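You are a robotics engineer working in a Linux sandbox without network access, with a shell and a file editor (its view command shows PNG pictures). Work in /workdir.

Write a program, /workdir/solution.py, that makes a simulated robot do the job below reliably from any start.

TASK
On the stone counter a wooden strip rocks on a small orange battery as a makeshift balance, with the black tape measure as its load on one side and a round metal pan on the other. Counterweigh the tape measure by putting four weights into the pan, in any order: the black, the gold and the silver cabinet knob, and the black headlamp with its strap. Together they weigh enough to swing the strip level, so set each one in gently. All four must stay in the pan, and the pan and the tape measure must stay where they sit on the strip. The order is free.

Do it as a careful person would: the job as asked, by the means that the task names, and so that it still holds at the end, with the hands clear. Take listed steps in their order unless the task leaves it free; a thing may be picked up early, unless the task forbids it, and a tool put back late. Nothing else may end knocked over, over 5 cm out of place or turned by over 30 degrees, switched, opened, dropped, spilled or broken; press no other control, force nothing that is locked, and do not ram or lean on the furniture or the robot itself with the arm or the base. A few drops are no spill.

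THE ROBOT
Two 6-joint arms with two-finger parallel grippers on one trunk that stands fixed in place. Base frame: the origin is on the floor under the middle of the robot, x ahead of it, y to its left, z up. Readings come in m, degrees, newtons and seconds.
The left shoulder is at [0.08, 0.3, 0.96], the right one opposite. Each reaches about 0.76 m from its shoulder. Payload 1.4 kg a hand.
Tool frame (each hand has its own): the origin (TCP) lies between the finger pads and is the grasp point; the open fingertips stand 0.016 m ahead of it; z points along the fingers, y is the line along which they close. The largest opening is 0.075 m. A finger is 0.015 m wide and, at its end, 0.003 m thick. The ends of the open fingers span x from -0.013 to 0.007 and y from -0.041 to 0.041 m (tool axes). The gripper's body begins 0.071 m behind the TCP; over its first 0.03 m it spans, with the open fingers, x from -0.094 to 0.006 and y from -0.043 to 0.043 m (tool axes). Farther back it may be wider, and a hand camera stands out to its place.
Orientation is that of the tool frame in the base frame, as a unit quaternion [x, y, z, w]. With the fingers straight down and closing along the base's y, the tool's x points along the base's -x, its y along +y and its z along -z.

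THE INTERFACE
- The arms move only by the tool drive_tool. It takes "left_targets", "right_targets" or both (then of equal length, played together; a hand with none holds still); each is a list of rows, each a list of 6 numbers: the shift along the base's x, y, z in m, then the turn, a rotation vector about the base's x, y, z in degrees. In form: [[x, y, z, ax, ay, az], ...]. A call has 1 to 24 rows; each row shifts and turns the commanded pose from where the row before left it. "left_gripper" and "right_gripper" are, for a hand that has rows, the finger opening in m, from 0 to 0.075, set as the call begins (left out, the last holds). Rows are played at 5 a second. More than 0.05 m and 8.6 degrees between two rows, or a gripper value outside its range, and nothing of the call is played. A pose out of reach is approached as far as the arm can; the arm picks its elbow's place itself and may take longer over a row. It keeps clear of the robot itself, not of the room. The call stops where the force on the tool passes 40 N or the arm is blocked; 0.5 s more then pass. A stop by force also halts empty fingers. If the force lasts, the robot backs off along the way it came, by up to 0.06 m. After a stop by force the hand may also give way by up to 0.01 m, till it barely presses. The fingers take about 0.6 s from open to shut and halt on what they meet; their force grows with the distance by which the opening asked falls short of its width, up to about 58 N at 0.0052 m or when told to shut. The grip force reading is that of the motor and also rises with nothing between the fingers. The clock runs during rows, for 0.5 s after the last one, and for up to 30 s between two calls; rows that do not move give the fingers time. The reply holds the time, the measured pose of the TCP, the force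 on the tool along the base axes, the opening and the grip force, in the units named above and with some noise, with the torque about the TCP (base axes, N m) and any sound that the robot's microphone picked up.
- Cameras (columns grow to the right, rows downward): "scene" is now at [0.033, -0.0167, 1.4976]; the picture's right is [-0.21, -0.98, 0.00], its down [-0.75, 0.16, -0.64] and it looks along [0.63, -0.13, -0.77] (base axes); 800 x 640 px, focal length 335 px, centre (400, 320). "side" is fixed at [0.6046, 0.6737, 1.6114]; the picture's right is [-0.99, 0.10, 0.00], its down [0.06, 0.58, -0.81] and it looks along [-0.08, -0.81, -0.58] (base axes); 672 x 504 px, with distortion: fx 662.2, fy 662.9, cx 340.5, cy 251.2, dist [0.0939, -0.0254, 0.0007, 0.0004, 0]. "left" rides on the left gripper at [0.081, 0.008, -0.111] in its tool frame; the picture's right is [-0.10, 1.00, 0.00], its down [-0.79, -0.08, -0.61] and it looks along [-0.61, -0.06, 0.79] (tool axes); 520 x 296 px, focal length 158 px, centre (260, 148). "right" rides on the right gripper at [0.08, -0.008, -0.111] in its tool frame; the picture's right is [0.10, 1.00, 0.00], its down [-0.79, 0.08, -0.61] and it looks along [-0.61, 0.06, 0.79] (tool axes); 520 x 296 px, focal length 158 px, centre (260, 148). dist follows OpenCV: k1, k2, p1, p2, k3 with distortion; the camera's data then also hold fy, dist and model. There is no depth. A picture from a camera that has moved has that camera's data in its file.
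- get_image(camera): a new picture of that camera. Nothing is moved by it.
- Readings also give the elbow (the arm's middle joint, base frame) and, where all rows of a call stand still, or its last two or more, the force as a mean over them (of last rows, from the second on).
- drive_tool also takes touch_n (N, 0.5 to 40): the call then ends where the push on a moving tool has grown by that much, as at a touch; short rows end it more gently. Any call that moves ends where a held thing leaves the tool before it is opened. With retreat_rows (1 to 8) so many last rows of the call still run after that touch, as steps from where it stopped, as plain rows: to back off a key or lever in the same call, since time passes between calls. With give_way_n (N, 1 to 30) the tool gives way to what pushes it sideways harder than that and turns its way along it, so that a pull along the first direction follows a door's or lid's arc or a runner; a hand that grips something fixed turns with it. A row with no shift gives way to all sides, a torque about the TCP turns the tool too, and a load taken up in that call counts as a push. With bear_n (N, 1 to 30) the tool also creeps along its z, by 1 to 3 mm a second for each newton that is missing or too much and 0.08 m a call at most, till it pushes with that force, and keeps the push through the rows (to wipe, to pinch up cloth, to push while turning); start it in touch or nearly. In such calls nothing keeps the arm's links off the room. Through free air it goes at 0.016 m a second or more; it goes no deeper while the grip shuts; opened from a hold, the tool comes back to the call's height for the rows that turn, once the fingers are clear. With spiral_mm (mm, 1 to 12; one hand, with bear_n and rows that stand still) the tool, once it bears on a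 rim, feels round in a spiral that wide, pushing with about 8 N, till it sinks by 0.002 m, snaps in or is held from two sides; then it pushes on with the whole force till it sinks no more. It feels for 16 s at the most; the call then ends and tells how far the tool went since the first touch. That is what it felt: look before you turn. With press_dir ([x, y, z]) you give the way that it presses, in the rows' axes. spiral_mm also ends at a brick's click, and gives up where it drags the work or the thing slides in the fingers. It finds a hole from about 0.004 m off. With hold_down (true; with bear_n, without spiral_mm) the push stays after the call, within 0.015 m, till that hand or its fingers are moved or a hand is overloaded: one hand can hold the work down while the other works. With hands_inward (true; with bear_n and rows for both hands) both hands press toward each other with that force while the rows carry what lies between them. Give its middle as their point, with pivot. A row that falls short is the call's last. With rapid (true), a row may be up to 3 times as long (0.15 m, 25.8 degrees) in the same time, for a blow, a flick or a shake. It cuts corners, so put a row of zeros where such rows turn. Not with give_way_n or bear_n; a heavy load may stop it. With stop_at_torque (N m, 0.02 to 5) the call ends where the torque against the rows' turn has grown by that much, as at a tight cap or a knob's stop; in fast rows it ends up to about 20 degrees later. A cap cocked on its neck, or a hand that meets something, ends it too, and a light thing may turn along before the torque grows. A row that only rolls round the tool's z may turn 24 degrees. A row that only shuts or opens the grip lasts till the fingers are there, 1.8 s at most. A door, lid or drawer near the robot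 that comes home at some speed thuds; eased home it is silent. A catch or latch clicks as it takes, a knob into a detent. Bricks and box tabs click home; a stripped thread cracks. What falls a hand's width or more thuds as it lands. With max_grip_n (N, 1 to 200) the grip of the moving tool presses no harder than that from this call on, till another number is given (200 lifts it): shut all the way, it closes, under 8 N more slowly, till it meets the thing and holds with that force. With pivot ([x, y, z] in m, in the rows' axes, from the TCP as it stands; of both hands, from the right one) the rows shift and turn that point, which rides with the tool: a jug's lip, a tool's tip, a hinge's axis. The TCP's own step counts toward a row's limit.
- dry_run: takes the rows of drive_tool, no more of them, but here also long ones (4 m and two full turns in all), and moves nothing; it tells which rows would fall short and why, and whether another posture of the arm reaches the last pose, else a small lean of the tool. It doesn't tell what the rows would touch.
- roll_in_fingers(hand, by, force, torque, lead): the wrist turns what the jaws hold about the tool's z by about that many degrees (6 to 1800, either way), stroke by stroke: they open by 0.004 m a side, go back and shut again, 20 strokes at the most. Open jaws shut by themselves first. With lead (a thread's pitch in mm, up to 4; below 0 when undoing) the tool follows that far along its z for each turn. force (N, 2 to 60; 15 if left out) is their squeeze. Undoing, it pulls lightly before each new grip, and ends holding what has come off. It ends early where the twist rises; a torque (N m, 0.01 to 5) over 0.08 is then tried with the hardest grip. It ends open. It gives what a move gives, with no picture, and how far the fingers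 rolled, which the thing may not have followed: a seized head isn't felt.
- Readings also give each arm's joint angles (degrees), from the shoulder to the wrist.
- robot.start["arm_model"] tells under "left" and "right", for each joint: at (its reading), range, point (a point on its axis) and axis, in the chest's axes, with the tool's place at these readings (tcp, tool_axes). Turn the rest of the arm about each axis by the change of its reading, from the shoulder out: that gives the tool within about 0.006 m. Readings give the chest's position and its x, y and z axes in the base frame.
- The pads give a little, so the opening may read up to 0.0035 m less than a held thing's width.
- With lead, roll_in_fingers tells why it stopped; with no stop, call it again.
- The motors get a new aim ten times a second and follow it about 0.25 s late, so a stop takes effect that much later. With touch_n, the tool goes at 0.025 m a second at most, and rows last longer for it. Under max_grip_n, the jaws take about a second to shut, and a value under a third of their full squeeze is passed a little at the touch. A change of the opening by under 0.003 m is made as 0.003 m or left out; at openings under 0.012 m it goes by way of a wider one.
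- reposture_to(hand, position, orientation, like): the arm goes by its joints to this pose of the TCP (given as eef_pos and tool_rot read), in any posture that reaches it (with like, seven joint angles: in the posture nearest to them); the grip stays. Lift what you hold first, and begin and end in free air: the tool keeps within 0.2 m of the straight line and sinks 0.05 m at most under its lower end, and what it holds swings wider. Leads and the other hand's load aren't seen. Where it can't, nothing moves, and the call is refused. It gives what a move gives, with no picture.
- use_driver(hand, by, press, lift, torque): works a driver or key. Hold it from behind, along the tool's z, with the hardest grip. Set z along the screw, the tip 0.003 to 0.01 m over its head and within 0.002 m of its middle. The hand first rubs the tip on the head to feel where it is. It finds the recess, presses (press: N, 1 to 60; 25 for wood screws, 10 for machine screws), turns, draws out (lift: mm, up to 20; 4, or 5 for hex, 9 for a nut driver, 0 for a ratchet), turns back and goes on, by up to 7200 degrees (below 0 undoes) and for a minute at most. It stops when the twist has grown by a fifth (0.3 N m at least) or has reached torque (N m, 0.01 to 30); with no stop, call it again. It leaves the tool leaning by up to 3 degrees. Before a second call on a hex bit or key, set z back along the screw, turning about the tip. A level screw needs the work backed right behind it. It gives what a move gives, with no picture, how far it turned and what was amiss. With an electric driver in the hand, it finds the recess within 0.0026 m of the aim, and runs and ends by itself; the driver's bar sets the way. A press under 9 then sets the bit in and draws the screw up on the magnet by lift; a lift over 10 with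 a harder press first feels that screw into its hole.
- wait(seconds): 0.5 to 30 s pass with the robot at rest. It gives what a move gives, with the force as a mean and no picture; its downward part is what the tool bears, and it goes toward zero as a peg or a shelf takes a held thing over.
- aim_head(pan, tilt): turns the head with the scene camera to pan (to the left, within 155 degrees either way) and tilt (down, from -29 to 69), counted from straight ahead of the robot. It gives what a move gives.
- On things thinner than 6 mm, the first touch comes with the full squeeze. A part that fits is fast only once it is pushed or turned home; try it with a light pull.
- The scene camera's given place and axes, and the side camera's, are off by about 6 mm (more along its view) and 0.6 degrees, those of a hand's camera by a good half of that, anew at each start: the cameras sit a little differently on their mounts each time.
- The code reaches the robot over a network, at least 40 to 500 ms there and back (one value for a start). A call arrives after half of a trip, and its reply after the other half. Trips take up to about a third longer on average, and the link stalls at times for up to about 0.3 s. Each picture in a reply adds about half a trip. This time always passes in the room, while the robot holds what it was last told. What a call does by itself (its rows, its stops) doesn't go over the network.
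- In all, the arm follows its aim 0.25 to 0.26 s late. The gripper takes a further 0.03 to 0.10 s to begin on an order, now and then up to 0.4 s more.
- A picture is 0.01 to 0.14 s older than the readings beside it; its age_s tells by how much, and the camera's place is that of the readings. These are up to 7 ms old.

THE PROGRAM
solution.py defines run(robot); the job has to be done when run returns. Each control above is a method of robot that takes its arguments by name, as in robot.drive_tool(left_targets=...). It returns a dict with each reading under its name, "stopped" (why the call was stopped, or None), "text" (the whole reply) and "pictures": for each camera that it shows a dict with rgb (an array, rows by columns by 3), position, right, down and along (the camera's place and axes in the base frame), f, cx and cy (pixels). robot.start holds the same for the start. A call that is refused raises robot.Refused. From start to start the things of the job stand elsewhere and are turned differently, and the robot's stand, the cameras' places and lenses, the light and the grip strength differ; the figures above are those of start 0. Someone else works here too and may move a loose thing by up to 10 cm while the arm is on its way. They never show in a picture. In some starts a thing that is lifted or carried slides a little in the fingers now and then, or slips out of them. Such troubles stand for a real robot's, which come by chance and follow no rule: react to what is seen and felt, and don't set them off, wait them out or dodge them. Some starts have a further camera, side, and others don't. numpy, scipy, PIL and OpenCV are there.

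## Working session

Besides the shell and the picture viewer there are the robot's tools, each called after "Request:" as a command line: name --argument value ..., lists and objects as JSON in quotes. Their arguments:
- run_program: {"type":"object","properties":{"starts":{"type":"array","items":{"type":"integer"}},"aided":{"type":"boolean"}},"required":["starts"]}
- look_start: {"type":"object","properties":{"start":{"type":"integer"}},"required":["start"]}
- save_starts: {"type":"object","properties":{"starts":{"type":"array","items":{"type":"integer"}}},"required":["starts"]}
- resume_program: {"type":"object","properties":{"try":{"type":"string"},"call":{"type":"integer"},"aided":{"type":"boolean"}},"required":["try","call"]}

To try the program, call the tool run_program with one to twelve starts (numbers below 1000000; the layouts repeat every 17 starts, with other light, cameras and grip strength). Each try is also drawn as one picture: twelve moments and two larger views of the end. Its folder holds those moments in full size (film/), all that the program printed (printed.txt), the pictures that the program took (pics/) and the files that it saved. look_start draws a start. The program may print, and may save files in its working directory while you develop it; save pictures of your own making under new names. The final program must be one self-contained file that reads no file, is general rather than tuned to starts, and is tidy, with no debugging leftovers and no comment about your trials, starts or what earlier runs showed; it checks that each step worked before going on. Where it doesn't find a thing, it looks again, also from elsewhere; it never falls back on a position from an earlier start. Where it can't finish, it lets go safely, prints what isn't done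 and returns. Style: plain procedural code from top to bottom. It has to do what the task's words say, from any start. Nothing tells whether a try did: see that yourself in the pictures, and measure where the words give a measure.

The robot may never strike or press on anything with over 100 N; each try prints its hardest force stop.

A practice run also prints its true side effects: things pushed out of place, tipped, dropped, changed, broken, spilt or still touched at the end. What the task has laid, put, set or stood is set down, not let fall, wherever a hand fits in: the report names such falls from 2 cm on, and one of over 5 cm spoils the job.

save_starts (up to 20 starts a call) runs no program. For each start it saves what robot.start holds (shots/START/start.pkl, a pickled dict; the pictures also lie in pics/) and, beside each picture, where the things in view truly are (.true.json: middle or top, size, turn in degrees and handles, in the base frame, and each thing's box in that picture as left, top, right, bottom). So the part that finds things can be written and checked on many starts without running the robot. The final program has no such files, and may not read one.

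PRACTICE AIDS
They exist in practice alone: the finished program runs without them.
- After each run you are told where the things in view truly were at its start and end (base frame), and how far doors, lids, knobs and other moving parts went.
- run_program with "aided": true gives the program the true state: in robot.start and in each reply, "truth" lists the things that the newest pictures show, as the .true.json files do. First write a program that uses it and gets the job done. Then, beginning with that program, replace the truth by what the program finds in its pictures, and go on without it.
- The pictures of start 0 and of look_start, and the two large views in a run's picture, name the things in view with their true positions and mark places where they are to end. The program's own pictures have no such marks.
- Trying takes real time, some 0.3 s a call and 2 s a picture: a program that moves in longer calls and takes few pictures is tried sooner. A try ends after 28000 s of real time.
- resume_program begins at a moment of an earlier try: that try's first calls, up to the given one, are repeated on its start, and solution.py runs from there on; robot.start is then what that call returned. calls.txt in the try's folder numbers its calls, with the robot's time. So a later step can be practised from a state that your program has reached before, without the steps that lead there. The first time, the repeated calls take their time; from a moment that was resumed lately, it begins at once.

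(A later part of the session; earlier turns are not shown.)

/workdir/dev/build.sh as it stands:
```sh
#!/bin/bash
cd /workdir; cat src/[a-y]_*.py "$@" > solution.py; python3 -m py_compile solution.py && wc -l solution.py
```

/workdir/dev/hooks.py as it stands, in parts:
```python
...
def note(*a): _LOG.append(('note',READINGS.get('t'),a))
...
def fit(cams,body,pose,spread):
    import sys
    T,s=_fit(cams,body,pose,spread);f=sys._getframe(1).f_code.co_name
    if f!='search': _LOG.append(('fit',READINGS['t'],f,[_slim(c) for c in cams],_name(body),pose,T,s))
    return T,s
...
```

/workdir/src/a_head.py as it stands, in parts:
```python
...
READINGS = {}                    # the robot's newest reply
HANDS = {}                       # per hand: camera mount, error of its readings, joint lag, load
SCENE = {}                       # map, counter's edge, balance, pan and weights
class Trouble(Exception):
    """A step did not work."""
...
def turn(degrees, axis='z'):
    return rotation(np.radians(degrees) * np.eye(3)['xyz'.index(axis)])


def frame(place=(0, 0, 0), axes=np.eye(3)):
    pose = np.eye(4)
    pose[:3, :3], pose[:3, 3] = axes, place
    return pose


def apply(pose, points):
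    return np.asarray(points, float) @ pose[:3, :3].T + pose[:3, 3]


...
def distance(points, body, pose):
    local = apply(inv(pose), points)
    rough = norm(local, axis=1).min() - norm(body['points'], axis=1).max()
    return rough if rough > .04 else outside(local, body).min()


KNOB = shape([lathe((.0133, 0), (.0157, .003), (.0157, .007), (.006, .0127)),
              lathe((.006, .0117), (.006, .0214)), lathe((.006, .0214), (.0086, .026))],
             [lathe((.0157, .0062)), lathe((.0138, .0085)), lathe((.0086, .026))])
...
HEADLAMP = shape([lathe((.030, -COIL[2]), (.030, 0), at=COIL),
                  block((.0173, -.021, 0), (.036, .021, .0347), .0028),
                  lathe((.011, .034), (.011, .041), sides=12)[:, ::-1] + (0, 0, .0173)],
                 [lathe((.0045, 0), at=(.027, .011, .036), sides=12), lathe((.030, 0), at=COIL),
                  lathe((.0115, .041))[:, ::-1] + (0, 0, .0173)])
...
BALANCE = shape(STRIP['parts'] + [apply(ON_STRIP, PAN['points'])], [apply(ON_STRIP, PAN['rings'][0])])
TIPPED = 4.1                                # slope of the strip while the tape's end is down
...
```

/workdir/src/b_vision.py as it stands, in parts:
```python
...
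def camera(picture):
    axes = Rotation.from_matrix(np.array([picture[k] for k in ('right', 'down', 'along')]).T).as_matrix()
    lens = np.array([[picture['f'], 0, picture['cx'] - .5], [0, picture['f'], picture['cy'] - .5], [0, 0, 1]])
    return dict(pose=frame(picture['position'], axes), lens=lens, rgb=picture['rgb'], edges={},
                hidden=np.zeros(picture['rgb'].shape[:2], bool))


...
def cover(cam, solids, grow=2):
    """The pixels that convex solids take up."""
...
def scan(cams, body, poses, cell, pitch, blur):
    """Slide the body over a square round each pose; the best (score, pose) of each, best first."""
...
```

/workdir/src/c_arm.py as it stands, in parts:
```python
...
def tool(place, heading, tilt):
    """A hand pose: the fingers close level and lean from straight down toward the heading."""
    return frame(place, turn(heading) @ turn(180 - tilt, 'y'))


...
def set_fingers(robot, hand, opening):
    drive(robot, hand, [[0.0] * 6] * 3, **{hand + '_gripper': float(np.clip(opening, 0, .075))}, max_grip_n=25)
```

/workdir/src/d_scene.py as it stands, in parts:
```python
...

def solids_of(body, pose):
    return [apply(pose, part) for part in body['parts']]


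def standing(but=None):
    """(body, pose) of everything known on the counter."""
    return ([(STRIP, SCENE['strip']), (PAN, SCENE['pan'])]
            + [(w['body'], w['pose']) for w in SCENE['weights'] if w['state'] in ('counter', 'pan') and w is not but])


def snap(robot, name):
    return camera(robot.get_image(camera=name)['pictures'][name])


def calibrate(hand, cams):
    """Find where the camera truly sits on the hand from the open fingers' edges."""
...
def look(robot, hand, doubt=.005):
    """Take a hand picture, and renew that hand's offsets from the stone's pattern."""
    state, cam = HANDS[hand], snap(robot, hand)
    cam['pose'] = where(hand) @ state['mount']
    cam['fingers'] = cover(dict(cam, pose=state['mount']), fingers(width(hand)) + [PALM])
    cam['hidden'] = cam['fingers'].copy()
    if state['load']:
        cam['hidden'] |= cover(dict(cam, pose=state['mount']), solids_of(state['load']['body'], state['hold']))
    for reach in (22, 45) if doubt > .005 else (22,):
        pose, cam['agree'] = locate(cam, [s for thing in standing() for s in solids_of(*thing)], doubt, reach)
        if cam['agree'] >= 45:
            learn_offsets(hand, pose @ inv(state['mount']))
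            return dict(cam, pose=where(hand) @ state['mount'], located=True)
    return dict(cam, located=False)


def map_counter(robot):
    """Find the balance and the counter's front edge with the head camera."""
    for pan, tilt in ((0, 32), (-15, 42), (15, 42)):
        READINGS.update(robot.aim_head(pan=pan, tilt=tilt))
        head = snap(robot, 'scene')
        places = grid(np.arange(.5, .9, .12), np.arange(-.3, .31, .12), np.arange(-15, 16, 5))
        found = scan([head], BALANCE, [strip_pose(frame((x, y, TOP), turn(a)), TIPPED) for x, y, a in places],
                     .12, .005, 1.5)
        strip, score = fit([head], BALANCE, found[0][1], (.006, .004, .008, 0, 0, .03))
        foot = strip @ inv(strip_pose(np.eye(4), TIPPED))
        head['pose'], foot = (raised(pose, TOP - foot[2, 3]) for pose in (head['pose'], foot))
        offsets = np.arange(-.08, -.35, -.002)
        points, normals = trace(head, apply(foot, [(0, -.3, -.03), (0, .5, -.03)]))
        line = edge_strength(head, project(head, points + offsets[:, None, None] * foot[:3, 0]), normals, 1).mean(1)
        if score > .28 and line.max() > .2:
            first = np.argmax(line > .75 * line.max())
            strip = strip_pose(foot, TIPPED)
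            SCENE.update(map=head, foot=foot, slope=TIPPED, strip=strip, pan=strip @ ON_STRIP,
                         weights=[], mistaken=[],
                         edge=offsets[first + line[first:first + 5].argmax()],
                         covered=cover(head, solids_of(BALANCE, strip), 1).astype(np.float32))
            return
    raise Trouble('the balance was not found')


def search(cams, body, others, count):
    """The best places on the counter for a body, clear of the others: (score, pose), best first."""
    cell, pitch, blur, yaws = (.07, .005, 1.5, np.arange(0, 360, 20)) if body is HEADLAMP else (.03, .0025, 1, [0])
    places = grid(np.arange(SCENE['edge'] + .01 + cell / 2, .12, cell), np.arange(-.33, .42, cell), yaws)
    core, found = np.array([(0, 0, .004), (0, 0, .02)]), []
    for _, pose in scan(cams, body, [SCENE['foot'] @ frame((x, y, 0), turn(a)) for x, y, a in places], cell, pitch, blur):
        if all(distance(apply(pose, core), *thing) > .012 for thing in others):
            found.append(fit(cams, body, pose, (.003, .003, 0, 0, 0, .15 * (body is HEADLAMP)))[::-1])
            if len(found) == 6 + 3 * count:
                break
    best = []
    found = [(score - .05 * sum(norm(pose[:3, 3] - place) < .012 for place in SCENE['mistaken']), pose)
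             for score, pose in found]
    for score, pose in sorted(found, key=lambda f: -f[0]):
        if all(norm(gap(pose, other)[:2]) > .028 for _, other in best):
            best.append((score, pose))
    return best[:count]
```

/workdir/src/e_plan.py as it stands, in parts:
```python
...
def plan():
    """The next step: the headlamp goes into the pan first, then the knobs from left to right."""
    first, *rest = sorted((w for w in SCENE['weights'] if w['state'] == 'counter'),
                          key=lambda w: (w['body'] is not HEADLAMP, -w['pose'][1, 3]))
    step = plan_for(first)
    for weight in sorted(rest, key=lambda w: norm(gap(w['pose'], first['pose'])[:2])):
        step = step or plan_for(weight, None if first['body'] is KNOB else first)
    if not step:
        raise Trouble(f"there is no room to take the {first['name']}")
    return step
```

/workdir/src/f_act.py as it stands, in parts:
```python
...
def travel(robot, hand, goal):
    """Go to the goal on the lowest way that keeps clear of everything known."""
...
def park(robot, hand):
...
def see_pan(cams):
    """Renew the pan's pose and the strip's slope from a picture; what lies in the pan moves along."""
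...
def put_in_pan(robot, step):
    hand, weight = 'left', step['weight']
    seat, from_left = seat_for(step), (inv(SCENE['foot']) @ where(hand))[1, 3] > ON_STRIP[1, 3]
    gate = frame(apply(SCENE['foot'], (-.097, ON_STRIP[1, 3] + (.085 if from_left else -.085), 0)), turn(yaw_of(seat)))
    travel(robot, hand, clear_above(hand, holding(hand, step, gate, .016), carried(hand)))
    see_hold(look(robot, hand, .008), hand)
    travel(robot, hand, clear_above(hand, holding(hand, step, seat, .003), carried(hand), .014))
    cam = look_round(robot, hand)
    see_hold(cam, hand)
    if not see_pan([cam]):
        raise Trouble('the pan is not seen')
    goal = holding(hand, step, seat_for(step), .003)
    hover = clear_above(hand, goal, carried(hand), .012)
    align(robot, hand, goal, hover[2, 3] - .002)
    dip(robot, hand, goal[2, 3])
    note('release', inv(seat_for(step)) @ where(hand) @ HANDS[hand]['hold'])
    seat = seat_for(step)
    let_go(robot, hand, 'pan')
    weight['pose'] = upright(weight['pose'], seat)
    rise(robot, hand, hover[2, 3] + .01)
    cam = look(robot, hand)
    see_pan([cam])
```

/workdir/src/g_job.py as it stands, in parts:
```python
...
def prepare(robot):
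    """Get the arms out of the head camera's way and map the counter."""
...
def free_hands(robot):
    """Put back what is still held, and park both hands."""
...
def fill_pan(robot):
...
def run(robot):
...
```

```bash
cd /workdir; cat src/g_job.py dev/hooks.py dev/rep.py dev/t27.py dev/t28.py
```

```text
# ---------------------------------------------------------------- the job

def prepare(robot):
    """Get the arms out of the head camera's way and map the counter."""
    for hand in SIDE:
        if hand not in HANDS:
            mount = inv(reading(hand)) @ camera(robot.start['pictures'][hand])['pose']
            HANDS[hand] = dict(mount=mount, calibrated=False, offsets=np.zeros(18), cov=np.diag(OFFSET_DOUBT ** 2),
                               last_seen=reading(hand), lag=np.zeros(6), load=None)
            move(robot, hand, tool(reading(hand)[:3, 3] * (1, 1, 0) + (-.03, 0, .97), 0, 0))
        park(robot, hand)
    map_counter(robot)


def free_hands(robot):
    """Put back what is still held, and park both hands."""
    READINGS.update(robot.wait(seconds=1.5))
    for hand, state in HANDS.items():
        if state['load'] and width(hand) < state['step']['shut'] - .008:
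            state['load']['state'], state['load'] = 'lost', None
        if state['load']:
            rise(robot, hand, where(hand)[2, 3] + .02)
            put_on_counter(robot, dict(state['step'], spot=state['load']['pose']))
        if where(hand)[0, 3] > .4:
            rise(robot, hand, where(hand)[2, 3] + .05)
        park(robot, hand)


def survey(robot, attempt):
    """Find the weights that are not in the pan; each attempt looks from somewhat elsewhere."""
    SCENE['weights'] = [w for w in SCENE['weights'] if w['state'] == 'pan']
    SCENE['map'] = dict(snap(robot, 'scene'), pose=SCENE['map']['pose'])
    cams, aside = [SCENE['map']], (0, .05, -.05)[attempt % 3]
    for hand, along, heading in (('right', -.15, 10), ('left', .17, -22)):
        park(robot, 'right')
        set_fingers(robot, hand, .075)
        travel(robot, hand, tool(apply(SCENE['foot'], (-.2, along + aside, .15)), heading, 35))
        if not HANDS[hand]['calibrated']:
            calibrate(hand, [camera(robot.start['pictures'][hand]), snap(robot, hand)])
        cams.append(look(robot, hand, .012))
    see_pan([SCENE['map'], cams[-1]])
    for name, body, count, least in (('headlamp', HEADLAMP, 1, .22), ('knob', KNOB, 3, .17)):
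        count -= sum(w['body'] is body for w in SCENE['weights'])
        for score, pose in search(cams, body, standing(), count) if count else []:
            note('found', name, round(score, 2), pose)
            if score > least:
                SCENE['weights'].append(dict(name=name, body=body, pose=pose, state='counter'))
    SCENE['covered'] = cover(SCENE['map'], [s for thing in standing() for s in solids_of(*thing)], 1).astype(np.float32)


def fill_pan(robot):
    if not any(w['body'] is HEADLAMP for w in SCENE['weights']):
        raise Trouble('the headlamp was not found')
    for _ in range(12):
        if any(w['state'] == 'counter' for w in SCENE['weights']):
            step = plan()
            note('step', step['hand'], step['weight']['name'], 'pan' if step['spot'] is None else 'relay')
            park(robot, 'left' if step['hand'] == 'right' else 'right')
            take(robot, step)
            if step['spot'] is None:
                put_in_pan(robot, step)
            else:
                put_on_counter(robot, step)


def run(robot):
    READINGS.update(robot.start)
    for attempt in range(8):
        try:
            if SCENE:
                free_hands(robot)
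            else:
                prepare(robot)
            survey(robot, attempt)
            fill_pan(robot)
            free_hands(robot)
            see_pan([dict(snap(robot, 'scene'), pose=SCENE['map']['pose'])])
            if SCENE['slope'] == 0:
                print('Done.')
                return
            raise Trouble('the strip is not level')
        except (Trouble, robot.Refused) as trouble:
            note('TROUBLE', str(trouble))
            print(f"{READINGS['t']:.0f} {trouble}")


# ---- development hooks
import pickle as _pickle
_LOG=[]
def note(*a): _LOG.append(('note',READINGS.get('t'),a))
def _strip(c): return {k:(np.packbits(v) if k in('hidden','fingers') else v) for k,v in c.items() if k!='edges'}
_CAMS={}
def _cid(c):
    if id(c['rgb']) not in _CAMS: _CAMS[id(c['rgb'])]=c['rgb']
    return id(c['rgb'])
def _slim(c): return dict({k:v for k,v in _strip(c).items() if k!='rgb'},rgb=_cid(c))
def _name(b): return [k for k,v in globals().items() if v is b][0]
_fit,_look,_move,_snap=fit,look,move,snap
def fit(cams,body,pose,spread):
    import sys
    T,s=_fit(cams,body,pose,spread);f=sys._getframe(1).f_code.co_name
    if f!='search': _LOG.append(('fit',READINGS['t'],f,[_slim(c) for c in cams],_name(body),pose,T,s))
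    return T,s
def look(robot,hand,*a,**k):
    e=where(hand);c=_look(robot,hand,*a,**k)
    _LOG.append(('look',READINGS['t'],hand,_slim(c),gap(where(hand),e),where(hand),width(hand),reading(hand)));return c
def move(robot,hand,goal,*a,**k):
    _move(robot,hand,goal,*a,**k);_LOG.append(('move',READINGS['t'],hand,goal,where(hand),READINGS[hand+'_ft_force'],width(hand)))
class _Robot:
    def __init__(s,r): s._r=r;s.start=r.start;s.Refused=r.Refused
    def __getattr__(s,n):
        def call(**k):
            r=getattr(s._r,n)(**k)
            if r.get('truth') and n=='get_image': _LOG.append(('truth',READINGS.get('t'),k['camera'],r['truth']))
            if r.get('stopped') or 'sound' in r['text'] or 'heard' in r['text']: _LOG.append(('text',r.get('t'),r['stopped'],r['text']))
            return r
        return call
_run=run
def run(robot):
    try: _run(_Robot(robot))
    finally: _pickle.dump(dict(log=_LOG,rgb=_CAMS,scene={k:v for k,v in SCENE.items() if k in('foot','edge','pan','strip')},mount={h:HANDS[h]['mount'] for h in HANDS}),open('log.pkl','wb'))
exec(open('/workdir/dev/lib.py').read())
def load(run):
    d=sorted(glob.glob(f'/workdir/runs/{run}*/log.pkl'))[-1];D=pickle.load(open(d,'rb'));D['dir']=d[:-8];return D
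def cam_of(D,c):
    rgb=D['rgb'][c['rgb']];un=lambda v:np.unpackbits(v)[:rgb.shape[0]*rgb.shape[1]].reshape(rgb.shape[:2]).astype(bool)
    return dict(c,rgb=rgb,edges={},**{k:un(c[k]) for k in('hidden','fingers') if k in c})
U=np.array([1e3]*3+[57.3]*3)
def v(x,n=1): return '['+' '.join(f'{a:.{n}f}' for a in x)+']'
def report(D,t0=0,t1=1e9,kinds='look fit note text truth'):
    last={}
    for e in D['log']:
        if e[0]=='truth':
            for t in e[3]:
                key=t['name'] if 'knob' not in t['name'] else None
                if key in('drain pan','headlamp','tape measure','marked trim strip','nine volt battery'):
                    now=np.r_[np.array(t['centre'])*1e3,t['yaw'],t['tilt']]
                    if key in last and abs(now-last[key]).max()>1.5 and t0<=e[1]<=t1 and 'truth' in kinds and key in kinds+'drain pan tape measure marked trim strip nine volt battery': print(f'{e[1]:.0f} TRUE',key,v(now,0))
                    if key not in last or abs(now-last[key]).max()>1.5: last[key]=now
        if e[0] not in kinds or not t0<=(e[1] or 0)<=t1: continue
        if e[0]=='look': print(f'{e[1]:.0f} look',e[2][0],e[3]['agree'],v(e[4]*U),'at',v(e[5][:3,3]*1e3,0),f'h{yaw_of(e[5]):.0f} t{tilt_of(e[5]):.0f} w{e[6]*1e3:.1f}')
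        if e[0]=='fit': print(f'{e[1]:.0f}   fit',e[2],e[4],f'{e[7]:.2f}',v(gap(e[6],e[5])*U))
        if e[0]=='move': print(f'{e[1]:.0f}     move',e[2][0],v(e[4][:3,3]*1e3,0),v(gap(e[4],e[3])[:3]*1e3),e[5])
        if e[0]=='note': print(f'{e[1]:.0f} NOTE',*[v(gap(a,np.eye(4))*U) if getattr(a,'shape',0)==(4,4) else a for a in e[2]])
        if e[0]=='text': print(e[1],'TEXT',e[2],[l for l in e[3].split('\n') if 'sound' in l or 'heard' in l])
def fits(D,t0,t1,cols=6,size=230,only=None):
    ims=[]
    for e in D['log']:
        if e[0]=='fit' and t0<=e[1]<=t1 and (only is None or only in e[2]+e[4]):
            c=cam_of(D,e[3][-1]);ims.append(label(show(c,outline(c,globals()[e[4]],e[6])[0],size,r=10),f'{e[1]:.0f} {e[2]} {e[7]:.2f}'))
    sheet(ims,cols)
if __name__=='__main__':
    a=sys.argv;D=load(a[1]);t0,t1=(float(a[2]),float(a[3])) if len(a)>3 else (0,1e9)
    if len(a)>4 and a[4]=='pic': fits(D,t0,t1,only=a[5] if len(a)>5 else None)
    else: report(D,t0,t1,*a[4:5])
exec(open('/workdir/dev/rep.py').read().split("if __name__")[0])
def surveys(pattern):
    for d in sorted(glob.glob(f'/workdir/runs/{pattern}/log.pkl')):
        D=pickle.load(open(d,'rb'));looks=[];last=-1;n=0;T={}
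        for e in D['log']:
            if e[0]=='truth':
                T[e[2]]=e[3]
            if e[0]=='look': looks.append(e)
            if e[0]=='fit' and e[2]=='see_pan' and len(e[3])==2 and e[1]!=last:
                last=e[1];n+=1
                if looks[-1][3]['agree']>45 and n<4:
                    things={(t['name'],*t['centre']):t for k in T for t in T[k]}.values()
                    yield d.split('/')[-2],e[1],D,[cam_of(D,c) for c in (e[3][0],looks[-2][3],looks[-1][3])],list(things)
if __name__=='__main__':
  for run,t,D,cams,T in surveys(sys.argv[1]):
    foot=D['scene']['foot'];strip=strip_pose(foot,TIPPED);SCENE.update(foot=foot,edge=D['scene']['edge'],strip=strip,pan=strip@ON_STRIP,weights=[],mistaken=[])
    tape=[x for x in T if 'tape' in x['name']][0]['centre'];off=apply(foot,(0,-.16,0))[:2]-tape[:2];txt=f'{run} {t:.0f}';t0=time.time()
    for name,body,n in (('headlamp',HEADLAMP,2),('knob',KNOB,5)):
        tr=[x for x in T if name in x['name'] and .92<x['centre'][2]<.95];txt+=f' |{len(tr)}'
        for i,(s,p) in enumerate(search(cams,body,standing(),n)):
            d,x=min([(norm(p[:2,3]-off-x['centre'][:2]),x) for x in tr]+[(1,None)],key=lambda a:a[0])
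            ok=d<.015;txt+=f" {s:.2f}"+(f"({d*1e3:.0f}"+(f",{wrap(yaw_of(p)-x['yaw']+90):.0f}" if body is HEADLAMP else '')+')' if ok else 'x')
            if body is HEADLAMP and i==0 and s>.22: SCENE['weights'].append(dict(body=body,pose=p,state='counter'))
    print(txt,f'{time.time()-t0:.0f}s')
exec(open('/workdir/dev/t27.py').read().split("if __name__")[0])
ims=[]
for run,t,D,cams,T in surveys('013_start[12][129]'):
    if (run[-2:],round(t)) not in (('19',28),('21',285),('22',301),('22',25)): continue
    foot=D['scene']['foot'];strip=strip_pose(foot,TIPPED);SCENE.update(foot=foot,edge=D['scene']['edge'],strip=strip,pan=strip@ON_STRIP,weights=[],mistaken=[])
    for s,p in search(cams,HEADLAMP,standing(),1):
        if s>.22: SCENE['weights'].append(dict(body=HEADLAMP,pose=p,state='counter'))
    F=[f for f in search(cams,KNOB,standing(),5) if f[0]<.25][:2]
    for s,p in F:
        for c in cams:
            o=outline(c,KNOB,p);sc=edge_strength(c,project(c,o[0])[None],o[1],.5).mean()
            ims.append(label(show(c,o[0][::2],220,r=9,gam=.8,pad=8),f'{run[-2:]} {s:.2f} {sc:.2f} '+v((inv(foot)@p)[:2,3],2)))
sheet(ims,6)
```

```bash
cd /workdir; sed -i '1s/split("if __name__")/split("\\nif __name__")/' dev/t28.py; time python3 dev/t28.py; dev/build.sh dev/hooks.py
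```

```text
1037 solution.py
real	0m58.535s
user	0m56.529s
sys	0m1.702s
```

View /workdir/v/a.png

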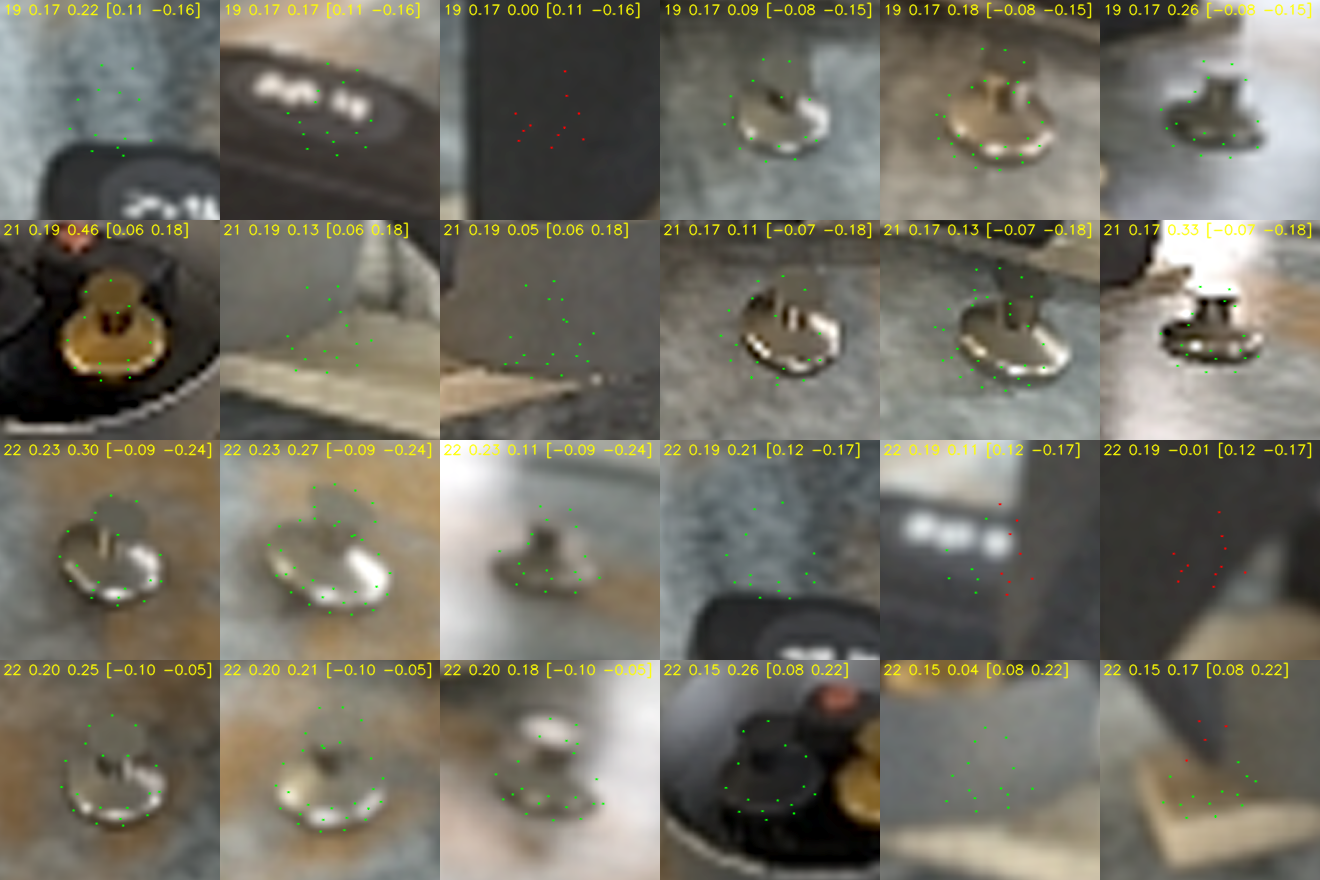

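```bash
cd /workdir; python3 - <<'E'
import re
def sub(f,a,b):
    s=open(f).read();assert s.count(a)==1,(f,a,s.count(a));open(f,'w').write(s.replace(a,b))
sub('src/d_scene.py','''    core, found = np.array([(0, 0, .004), (0, 0, .02)]), []
    for _, pose in scan(cams, body, [SCENE['foot'] @ frame((x, y, 0), turn(a)) for x, y, a in places], cell, pitch, blur):
        if all(distance(apply(pose, core), *thing) > .012 for thing in others):
            found.append(fit(cams, body, pose, (.003, .003, 0, 0, 0, .15 * (body is HEADLAMP)))[::-1])
            if len(found) == 6 + 3 * count:
                break
    best = []
    found = [(score - .05 * sum(norm(pose[:3, 3] - place) < .012 for place in SCENE['mistaken']), pose)
             for score, pose in found]
''','''    places = [SCENE['foot'] @ frame((x, y, 0), turn(a)) for x, y, a in places]
    cams = [dict(cam, hidden=cam['hidden'] | cover(cam, solids_of(*others), 0)) for cam in cams]
    core, found, best = np.array([(0, 0, .004), (0, 0, .02)]), [], []
    for _, pose in scan(cams, body, places, cell, pitch, blur):
        if len(found) < 6 + 3 * count and all(distance(apply(pose, core), *thing) > .012 for thing in others):
            pose, _ = fit(cams, body, pose, (.003, .003, 0, 0, 0, .15 * (body is HEADLAMP)))
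            doubts = sum(norm(pose[:3, 3] - place) < .012 for place in SCENE['mistaken'])
            found.append((scan(cams, body, [pose], .0015, .0005, .5)[0][0] - .05 * doubts, pose))
''')
sub('src/d_scene.py','''def solids_of(body, pose):
    return [apply(pose, part) for part in body['parts']]''','''def solids_of(*things):
    return [apply(pose, part) for body, pose in things for part in body['parts']]''')
sub('src/d_scene.py',"solids_of(state['load']['body'], state['hold'])","solids_of((state['load']['body'], state['hold']))")
sub('src/d_scene.py',"[s for thing in standing() for s in solids_of(*thing)]","solids_of(*standing())")
sub('src/d_scene.py',"solids_of(BALANCE, strip)","solids_of((BALANCE, strip))")
sub('src/e_plan.py','''    if not step:
''','''    if not step:
        SCENE['mistaken'].append(first['pose'][:3, 3])
''')
s=open('src/g_job.py').read()
i=s.index('def survey');j=s.index('def fill_pan');k=s.index('def run')
s=s[:i]+'''def view_counter(robot, attempt):
    """Pictures of the counter from the head and, in each attempt from somewhat elsewhere, from both hands."""
    SCENE['map'] = dict(snap(robot, 'scene'), pose=SCENE['map']['pose'])
    cams, aside = [SCENE['map']], (0, .04, -.04)[attempt % 3]
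    for hand, views in (('right', ((-.12, .15, 10), (-.19, .09, 10))), ('left', ((.19, .15, -15), (.06, .09, -15)))):
        park(robot, 'right')
        set_fingers(robot, hand, .075)
        for along, height, heading in views:
            travel(robot, hand, tool(apply(SCENE['foot'], (-.19, along + aside, height)), heading, 35))
            if not HANDS[hand]['calibrated']:
                calibrate(hand, [camera(robot.start['pictures'][hand]), snap(robot, hand)])
            cams.append(look(robot, hand, .012))
    return [cam for cam in cams if cam.get('located', True)]


def find_weights(cams):
    """Find the weights that are not in the pan."""
    SCENE['weights'] = [w for w in SCENE['weights'] if w['state'] == 'pan']
    for name, body, count, least in (('headlamp', HEADLAMP, 1, .18), ('knob', KNOB, 3, .12)):
        count -= sum(w['body'] is body for w in SCENE['weights'])
        for score, pose in search(cams, body, standing(), count) if count else []:
            note('found', name, round(score, 2), pose)
            if score > least:
                SCENE['weights'].append(dict(name=name, body=body, pose=pose, state='counter'))
    SCENE['covered'] = cover(SCENE['map'], solids_of(*standing()), 1).astype(np.float32)


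'''+s[j:k]+'''def run(robot):
    READINGS.update(robot.start)
    for attempt in range(9):
        try:
            if SCENE:
                free_hands(robot)
            else:
                prepare(robot)
            cams = view_counter(robot, attempt)
            note('survey', len(cams))
            if not see_pan(cams):
                raise Trouble('the pan is not seen')
            if SCENE['slope'] < TIPPED:
                free_hands(robot)
                print('Done: the weights are in the pan and the strip has swung level.')
                return
            find_weights(cams)
            fill_pan(robot)
        except (Trouble, robot.Refused) as trouble:
            note('TROUBLE', str(trouble))
            print(f"{READINGS['t']:.0f} {trouble}")


'''
open('src/g_job.py','w').write(s)
sub('src/f_act.py','''    cam = look(robot, hand)
    see_pan([cam])
''','''    cam = look(robot, hand)
    see_pan([cam])
    for w in SCENE['weights']:
        if w['state'] == 'pan':
            fit([cam], w['body'], w['pose'], (.002, .002, .001, 0, 0, .05 * (w['body'] is HEADLAMP)))
''')
E
dev/build.sh dev/hooks.py; cat dev/lib.py | head -40; python3 dev/t27.py "013_start[12][129]" 2>&1 | tail -12
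```

```text
1049 solution.py
import glob,json,pickle,sys,time
for f in sorted(glob.glob('/workdir/src/[a-y]_*.py')): exec(compile(open(f).read(),f,'exec'))
np.set_printoptions(linewidth=200,suppress=True,precision=4)
def truth(s): return json.load(open(f'/workdir/shots/{s%17}/pics/000_scene.true.json'))['things']
def true_of(s,name): return [t for t in truth(s) if name in t['name']]
def show(c,X,size=300,pad=12,col=(0,255,0),gam=.6,flip=None,r=14):
    uv=project(c,X);lo=uv.min(0)-pad;hi=uv.max(0)+pad;m=(hi-lo).max();lo=(lo+hi)/2-m/2;k=size/m
    im=cv2.warpAffine(np.ascontiguousarray(c['rgb'][:,:,::-1]),np.array([[k,0,-lo[0]*k],[0,k,-lo[1]*k]],float),(size,size),flags=cv2.INTER_CUBIC)
    im=(255*(im/255.)**gam).astype(np.uint8)
    for u,ok in zip((uv-lo)*k,in_sight(c,uv[None])[0]): cv2.circle(im,tuple((u*16).astype(int)),r,col if ok else (0,0,255),-1,cv2.LINE_AA,4)
    return np.ascontiguousarray(im[::-1,::-1]) if (c['rgb'].shape[0]<400 if flip is None else flip) else im
def sheet(ims,cols,path='/workdir/v/a.png'):
    ims=list(ims)
    while len(ims)%cols: ims.append(0*ims[0])
    cv2.imwrite(path,np.vstack([np.hstack(ims[i:i+cols]) for i in range(0,len(ims),cols)]))
def label(im,t): cv2.putText(im,str(t),(3,14),0,.45,(0,255,255),1,cv2.LINE_AA);return im
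013_start19 28 |1 0.33(7,-1) 0.17x |3 0.32(2) 0.30(2) 0.16x 0.16(2) 0.15x 14s
013_start21 27 |1 0.36(5,1) 0.19x |3 0.36(1) 0.33(1) 0.27(1) 0.17x 0.15x 15s
013_start21 285 |0 0.15x 0.06x |1 0.15(7) 0.15x 0.14x 0.13x 0.13x 14s
013_start21 356 |0 0.14x 0.14x |1 0.29(1) 0.20x 0.15x 0.15x 0.15x 15s
013_start22 25 |1 0.33(3,-1) 0.16x |3 0.30(1) 0.27(2) 0.21(2) 0.15x 0.12x 14s
013_start22 301 |0 0.19x 0.14x |1 0.18(3) 0.14x 0.13x 0.13x 0.11x 13s
013_start22 326 |0 0.13x 0.12x |1 0.19(2) 0.15x 0.15x 0.13x 0.12x 15s
013_start29 28 |1 0.31(4,-0) 0.13x |3 0.34(0) 0.33(0) 0.28(1) 0.19x 0.15x 15s
013_start29 110 |1 0.33(3,1) |3 0.34(0) 0.33(0) 0.29(1) 0.15x 0.14x 15s
013_start29 215 |1 0.34(3,2) |3 0.34(1) 0.33(1) 0.29(1) 0.16x 0.14x 14s
```

Request:
run_program --starts '[18,21,22,25,29,31]' --aided true

```text
start 18: the program ran to its end; ended at 411 s after 214 calls; force stops 0; side effects: none; picture: runs/014_start18/film.png
truly, at the start (base frame, m): cabinet knob middle [0.554, -0.011, 0.928], turned -96.0 degrees; drain pan middle [0.66, 0.15, 0.98], turned -90.0 degrees; cabinet knob middle [0.551, -0.161, 0.928], turned 13.0 degrees; cabinet knob middle [0.529, -0.237, 0.928], turned -32.0 degrees; headlamp middle [0.557, 0.06, 0.933], turned -90.0 degrees; tape measure middle [0.66, -0.19, 0.953], turned -90.0 degrees; nine volt battery middle [0.66, -0.03, 0.923], turned 0.0 degrees; marked trim strip middle [0.66, -0.031, 0.939], turned -90.0 degrees; lamp bracket middle [0.801, 0.326, 0.935], turned -70.0 degrees
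truly, at the end (base frame, m): cabinet knob middle [0.655, 0.174, 0.989], turned -80.0 degrees; drain pan middle [0.66, 0.152, 0.969], turned -90.0 degrees; cabinet knob middle [0.647, 0.135, 0.989], turned 41.0 degrees; cabinet knob middle [0.625, 0.158, 0.989], turned -2.0 degrees; headlamp middle [0.655, 0.152, 0.968], turned 73.0 degrees; tape measure middle [0.66, -0.189, 0.962], turned -90.0 degrees
Done: the weights are in the pan and the strip has swung level.

start 21: the program ran to its end; ended at 467 s after 234 calls; force stops 0; side effects: none; picture: runs/014_start21/film.png
truly, at the start (base frame, m): cabinet knob middle [0.531, -0.039, 0.928], turned 35.0 degrees; drain pan middle [0.61, 0.15, 0.98], turned -90.0 degrees; cabinet knob middle [0.519, -0.146, 0.928], turned -37.0 degrees; cabinet knob middle [0.541, -0.215, 0.928], turned -93.0 degrees; headlamp middle [0.507, 0.06, 0.933], turned -90.0 degrees; tape measure middle [0.61, -0.19, 0.953], turned -90.0 degrees; lamp bracket middle [0.751, 0.326, 0.935], turned -70.0 degrees; nine volt battery middle [0.61, -0.03, 0.923], turned 0.0 degrees; marked trim strip middle [0.61, -0.031, 0.939], turned -90.0 degrees
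truly, at the end (base frame, m): cabinet knob middle [0.606, 0.179, 0.989], turned 55.0 degrees; drain pan middle [0.607, 0.157, 0.968], turned -102.0 degrees; cabinet knob middle [0.595, 0.139, 0.988], turned -12.0 degrees; cabinet knob middle [0.578, 0.165, 0.988], turned -52.0 degrees; headlamp middle [0.603, 0.157, 0.967], turned 72.0 degrees; tape measure middle [0.61, -0.189, 0.962], turned -90.0 degrees; cap nut middle [0.681, 0.364, 0.919], turned -90.0 degrees
truly, parts that move: pliers handle turns from 0 (shut) to 30 (open) degrees: 0 at the start, 0 to 0 on the way, 0 at the end
66 the headlamp is not seen where it was
Done: the weights are in the pan and the strip has swung level.

start 22: the program ran to its end; ended at 365 s after 212 calls; force stops 0; side effects: none; picture: runs/014_start22/film.png
truly, at the start (base frame, m): cabinet knob middle [0.583, -0.075, 0.928], turned 63.0 degrees; drain pan middle [0.66, 0.15, 0.98], turned -90.0 degrees; cabinet knob middle [0.542, -0.134, 0.928], turned -33.0 degrees; cabinet knob middle [0.568, -0.265, 0.928], turned 146.0 degrees; headlamp middle [0.54, 0.086, 0.933], turned -80.0 degrees; tape measure middle [0.66, -0.19, 0.953], turned -90.0 degrees; nine volt battery middle [0.66, -0.03, 0.923], turned 0.0 degrees; marked trim strip middle [0.66, -0.031, 0.939], turned -90.0 degrees; lamp bracket middle [0.801, 0.326, 0.935], turned -70.0 degrees
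truly, at the end (base frame, m): cabinet knob middle [0.657, 0.173, 0.989], turned 81.0 degrees; drain pan middle [0.66, 0.152, 0.969], turned -90.0 degrees; cabinet knob middle [0.65, 0.134, 0.989], turned -5.0 degrees; cabinet knob middle [0.628, 0.159, 0.989], turned -168.0 degrees; headlamp middle [0.656, 0.151, 0.968], turned 75.0 degrees; tape measure middle [0.66, -0.189, 0.962], turned -90.0 degrees
truly, parts that move: pliers handle turns from 0 (shut) to 30 (open) degrees: 0 at the start, 0 to 0 on the way, 0 at the end
Done: the weights are in the pan and the strip has swung level.

start 25: the program ran to its end; ended at 305 s after 168 calls; force stops 0; side effects: none; picture: runs/014_start25/film.png
truly, at the start (base frame, m): cabinet knob middle [0.57, -0.031, 0.928], turned 83.0 degrees; drain pan middle [0.66, 0.15, 0.98], turned -90.0 degrees; cabinet knob middle [0.549, -0.165, 0.928], turned 17.0 degrees; cabinet knob middle [0.567, -0.305, 0.928], turned -41.0 degrees; headlamp middle [0.575, 0.04, 0.933], turned 82.0 degrees; tape measure middle [0.66, -0.19, 0.953], turned -90.0 degrees; nine volt battery middle [0.66, -0.03, 0.923], turned 0.0 degrees; marked trim strip middle [0.66, -0.031, 0.939], turned -90.0 degrees; lamp bracket middle [0.801, 0.326, 0.935], turned -70.0 degrees
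truly, at the end (base frame, m): cabinet knob middle [0.662, 0.173, 0.989], turned 97.0 degrees; drain pan middle [0.662, 0.152, 0.968], turned -90.0 degrees; cabinet knob middle [0.651, 0.133, 0.988], turned 41.0 degrees; cabinet knob middle [0.632, 0.16, 0.989], turned 1.0 degrees; headlamp middle [0.66, 0.153, 0.968], turned 78.0 degrees; tape measure middle [0.659, -0.189, 0.962], turned -90.0 degrees
truly, parts that move: pliers handle turns from 0 (shut) to 30 (open) degrees: 0 at the start, 0 to 0 on the way, 0 at the end
Done: the weights are in the pan and the strip has swung level.

start 29: the program ran to its end; ended at 481 s after 227 calls; force stops 0; side effects: none; picture: runs/014_start29/film.png
truly, at the start (base frame, m): cabinet knob middle [0.634, -0.125, 0.928], turned 15.0 degrees; drain pan middle [0.71, 0.1, 0.98], turned -90.0 degrees; cabinet knob middle [0.634, -0.189, 0.928], turned 74.0 degrees; cabinet knob middle [0.599, -0.309, 0.928], turned 13.0 degrees; headlamp middle [0.618, 0.002, 0.933], turned -83.0 degrees; tape measure middle [0.71, -0.24, 0.953], turned -90.0 degrees; cap nut middle [0.772, 0.337, 0.919], turned -90.0 degrees; nine volt battery middle [0.71, -0.08, 0.923], turned 0.0 degrees; marked trim strip middle [0.71, -0.081, 0.939], turned -90.0 degrees; cap nut middle [0.781, 0.314, 0.919], turned -90.0 degrees
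truly, at the end (base frame, m): cabinet knob middle [0.634, -0.125, 0.928], turned 15.0 degrees; drain pan middle [0.71, 0.1, 0.98], turned -90.0 degrees; cabinet knob middle [0.634, -0.189, 0.928], turned 74.0 degrees; cabinet knob middle [0.599, -0.309, 0.928], turned 13.0 degrees; headlamp middle [0.625, 0.269, 0.933], turned 104.0 degrees; tape measure middle [0.71, -0.24, 0.953], turned -90.0 degrees; marked trim strip middle [0.71, -0.081, 0.939], turned -90.0 degrees; nine volt battery middle [0.71, -0.08, 0.923], turned 0.0 degrees; cap nut middle [0.781, 0.314, 0.919], turned -90.0 degrees; pendant lamp middle [0.85, 0.056, 1.662], turned -90.0 degrees; cap nut middle [0.772, 0.337, 0.919], turned -90.0 degrees; lamp bracket middle [0.851, 0.276, 0.935], turned -70.0 degrees
37 the left hand does not get there
202 the left hand does not get there
248 the left hand does not get there
277 the left hand does not get there
336 the headlamp is not seen where it was
366 the left hand does not get there
393 the left hand does not get there
451 the headlamp is not seen where it was
481 the left hand does not get there

start 31: the program ran to its end; ended at 547 s after 292 calls; force stops 0; side effects: none; picture: runs/014_start31/film.png
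truly, at the start (base frame, m): cabinet knob middle [0.5, -0.036, 0.928], turned -52.0 degrees; drain pan middle [0.61, 0.15, 0.98], turned -90.0 degrees; cabinet knob middle [0.552, -0.103, 0.928], turned 103.0 degrees; cabinet knob middle [0.547, -0.182, 0.928], turned 64.0 degrees; headlamp middle [0.501, 0.092, 0.933], turned 6.0 degrees; tape measure middle [0.61, -0.19, 0.953], turned -90.0 degrees; cap nut middle [0.672, 0.387, 0.919], turned -90.0 degrees; cap nut middle [0.681, 0.364, 0.919], turned -90.0 degrees; lamp bracket middle [0.751, 0.326, 0.935], turned -70.0 degrees; nine volt battery middle [0.61, -0.03, 0.923], turned 0.0 degrees; marked trim strip middle [0.61, -0.031, 0.939], turned -90.0 degrees
truly, at the end (base frame, m): cabinet knob middle [0.605, 0.173, 0.989], turned -27.0 degrees; drain pan middle [0.61, 0.152, 0.968], turned -90.0 degrees; cabinet knob middle [0.595, 0.134, 0.988], turned 107.0 degrees; cabinet knob middle [0.576, 0.16, 0.989], turned 109.0 degrees; headlamp middle [0.605, 0.153, 0.968], turned 73.0 degrees; tape measure middle [0.61, -0.189, 0.962], turned -90.0 degrees; cap nut middle [0.672, 0.387, 0.919], turned -90.0 degrees; cap nut middle [0.681, 0.364, 0.919], turned -90.0 degrees
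truly, parts that move: pliers handle turns from 0 (shut) to 30 (open) degrees: 0 at the start, 0 to 0 on the way, 0 at the end
67 the headlamp is not seen where it was
295 the knob is not seen where it was
371 the hand does not settle round the knob
425 the knob is not seen where it was
Done: the weights are in the pan and the strip has swung level.
```

```bash
cd /workdir; ls runs | tail -7; python3 dev/rep.py 014_start29 0 285 "look note text move" | cut -c1-130 | grep -v found | awk '$1<40 || ($1>170 && $1<204) || ($1>235 && $1<250)'
```

```text
013_start29
014_start18
014_start21
014_start22
014_start25
014_start29
014_start31
2     move l [365 299 970] [0.9 -0.7 0.4] [-0.5, -1.4, -2.3]
4     move l [285 478 988] [-4.7 -1.6 -1.5] [-1.5, -2.9, -2.1]
5     move r [366 -300 970] [-2.0 0.2 0.3] [1.0, 0.1, -2.5]
7     move r [290 -480 988] [-0.3 -0.4 -1.6] [-1.3, 2.4, -2.3]
19     move r [536 -190 1062] [3.1 2.7 -3.0] [-11.9, -2.5, -7.3]
19 look r 305 [11.0 4.3 -3.5 -0.7 0.3 -2.0] at [547 -185 1059] h8 t36 w75.0
23     move r [532 -263 1006] [-0.2 -0.3 0.5] [6.3, -0.5, 2.6]
23 look r 147 [1.7 0.5 -0.4 0.1 0.2 -0.0] at [534 -262 1005] h10 t34 w75.0
27     move r [296 -474 993] [-2.3 0.2 5.0] [1.4, -0.7, 2.3]
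31     move l [537 121 1057] [1.5 2.9 -7.7] [-9.0, 3.7, -5.9]
31 look l 400 [11.2 2.2 14.1 -2.7 -3.2 2.1] at [548 123 1071] h-13 t38 w75.0
36     move l [535 20 1011] [0.9 32.8 5.8] [6.4, -3.8, 1.5]
37     move l [537 11 1021] [2.4 23.0 16.3] [-3.7, 4.9, -1.7]
37 NOTE TROUBLE the left hand does not get there
172     move l [631 275 981] [1.9 -0.4 2.7] [-2.2, -0.3, -1.9]
172 look l 398 [0.4 -0.4 0.2 -0.0 -0.1 -0.1] at [631 274 981] h26 t55 w75.0
172 NOTE step left headlamp pan
178     move l [661 275 1003] [1.2 1.5 2.9] [6.5, -0.7, 1.4]
178 look l 194 [-1.2 -2.1 0.4 -0.1 0.1 0.0] at [660 272 1004] h-1 t73 w66.0
181     move l [661 278 980] [-1.2 0.2 -1.8] [-7.6, 1.3, 0.0]
181 look l 294 [0.2 2.0 0.4 0.0 -0.0 0.1] at [661 280 980] h11 t71 w66.0
183     move l [660 280 981] [0.6 0.4 0.7] [-5.8, 0.3, -1.5]
185     move l [660 279 961] [-0.4 -1.0 2.0] [-0.1, 0.2, 1.5]
186     move l [660 279 949] [0.0 0.5 -0.6] [-0.3, 0.8, 2.9]
187     move l [660 279 944] [-0.1 -0.2 -0.8] [-2.6, 0.9, 0.5]
187 look l 4 [0.0 0.0 0.0 0.0 0.0 0.0] at [660 279 944] h14 t68 w66.0
187 NOTE miss [-0.   0.4  0.8]
190 NOTE width 0.0452
192     move l [659 279 962] [-1.5 0.6 -5.7] [8.9, -1.0, -2.6]
192 look l 109 [0.4 -1.2 -0.4 0.0 0.0 -0.4] at [660 278 961] h13 t69 w45.2
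196     move l [649 184 958] [-2.3 -0.6 -0.6] [-4.9, 1.0, -2.4]
196 look l 128 [-0.2 1.0 0.3 -0.1 -0.1 0.5] at [648 185 958] h-15 t66 w44.8
199     move l [649 186 1052] [0.9 0.9 -2.5] [-5.0, 0.7, -5.2]
201     move l [723 114 1065] [-18.2 13.1 10.1] [-1.8, 2.3, 0.6]
202     move l [723 114 1058] [-17.5 13.0 3.2] [-2.3, 0.9, -0.8]
202 NOTE TROUBLE the left hand does not get there
239     move r [301 -472 990] [1.2 1.0 4.0] [4.4, -3.9, 1.6]
244     move l [529 81 1052] [-6.7 3.7 -13.2] [-0.2, 0.3, -0.4]
244     move l [532 81 1071] [-3.5 2.9 5.8] [-3.2, 1.4, -0.5]
244 look l 309 [3.8 -2.9 2.5 0.5 0.1 0.2] at [536 78 1073] h-14 t36 w74.8
247     move l [531 47 1022] [-2.9 99.2 16.7] [0.6, 0.2, -1.6]
248     move l [533 36 1051] [-0.8 88.0 46.3] [0.0, 0.5, 2.2]
248 NOTE TROUBLE the left hand does not get there
```

```bash
cd /workdir; python3 dev/rep.py 014_start21 0 500 "note text truth" | cut -c1-130 | grep -v -e miss -e width -e survey; echo; python3 dev/rep.py 014_start31 0 600 "note text" | cut -c1-130 | grep -v -e width -e survey
```

```text
33 NOTE found headlamp 0.27 [506.3 57.4 915.0 0.0 -0.0 179.5]
33 NOTE found knob 0.39 [534.8 -41.8 915.0 0.0 0.0 -0.0]
33 NOTE found knob 0.37 [523.2 -148.8 915.0 0.0 0.0 -0.0]
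33 NOTE found knob 0.3 [545.2 -217.7 915.0 0.0 0.0 -0.0]
33 NOTE step left headlamp relay
66 NOTE TROUBLE the headlamp is not seen where it was
93 NOTE found headlamp 0.34 [533.9 116.9 915.0 0.0 -0.0 178.9]
93 NOTE found knob 0.39 [534.5 -41.9 915.0 0.0 0.0 -0.0]
93 NOTE found knob 0.39 [523.2 -148.7 915.0 0.0 0.0 -0.0]
93 NOTE found knob 0.32 [545.1 -217.9 915.0 0.0 0.0 -0.0]
93 NOTE step left headlamp relay
149 TRUE drain pan [607 155 981 -102 4]
158 NOTE step left headlamp relay
204 NOTE step left headlamp pan
244 NOTE release [-1.4 0.3 4.8 0.5 -1.7 2.2]
247 NOTE step left knob pan
287 NOTE release [-0.4 0.4 2.8 -0.1 -0.4 0.0]
290 NOTE step left knob pan
330 NOTE release [-0.8 0.8 1.1 0.2 -0.1 -0.1]
334 NOTE step right knob relay
379 NOTE step left knob pan
425 NOTE release [0.6 -0.2 1.0 0.2 0.1 -0.3]
428 TRUE drain pan [607 157 968 -102 0]
428 TRUE tape measure [610 -189 962 -90 0]
428 TRUE marked trim strip [610 -31 938 -90 0]

32 NOTE found headlamp 0.3 [498.5 81.3 915.0 -0.0 0.0 -82.8]
32 NOTE found knob 0.39 [497.0 -41.9 915.0 0.0 -0.0 0.2]
32 NOTE found knob 0.35 [549.3 -108.6 915.0 0.0 -0.0 0.2]
32 NOTE found knob 0.29 [544.9 -188.8 915.0 0.0 -0.0 0.2]
32 NOTE step left headlamp pan
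67 NOTE TROUBLE the headlamp is not seen where it was
94 NOTE found headlamp 0.35 [497.1 20.1 915.0 -0.0 0.0 -81.2]
94 NOTE found knob 0.36 [549.3 -108.7 915.0 0.0 -0.0 0.2]
94 NOTE found knob 0.35 [497.2 -41.9 915.0 0.0 -0.0 0.2]
94 NOTE found knob 0.27 [544.8 -188.2 915.0 0.0 -0.0 0.2]
94 NOTE step left headlamp pan
130 NOTE miss [1.4 0.6 1. ]
154 NOTE release [-2.8 -2.7 1.2 -0.0 0.8 -0.3]
157 NOTE step left knob pan
174 NOTE miss [-0.9  1.6 -1.2]
192 NOTE release [0.3 1.5 4.0 -1.1 0.1 -0.1]
195 NOTE step left knob pan
211 NOTE miss [-1.   1.6 -0.2]
234 NOTE release [-1.7 1.9 2.7 0.5 -0.1 0.0]
237 NOTE step right knob relay
263 NOTE miss [ 2.3 -1.6  0.3]
280 NOTE step left knob pan
295 NOTE TROUBLE the knob is not seen where it was
321 NOTE found knob 0.25 [510.3 -135.8 915.0 0.0 -0.0 0.2]
321 NOTE step left knob pan
345 NOTE miss [ 5.8 -1.3  0.3]
356 NOTE miss [7.  0.6 0.7]
368 NOTE miss [-5.4  3.4  1. ]
371 NOTE TROUBLE the hand does not settle round the knob
396 NOTE found knob 0.26 [510.8 -136.3 915.0 0.0 -0.0 0.2]
396 NOTE step left knob pan
421 NOTE miss [5.6 3.  1.1]
425 NOTE TROUBLE the knob is not seen where it was
452 NOTE found knob 0.22 [510.6 -136.7 915.0 0.0 -0.0 0.2]
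452 NOTE step left knob pan
475 NOTE miss [5.4 0.9 3.5]
486 NOTE miss [-3.1  2.5  0.8]
507 NOTE release [0.8 -4.0 4.3 -0.3 -0.4 -0.7]
```

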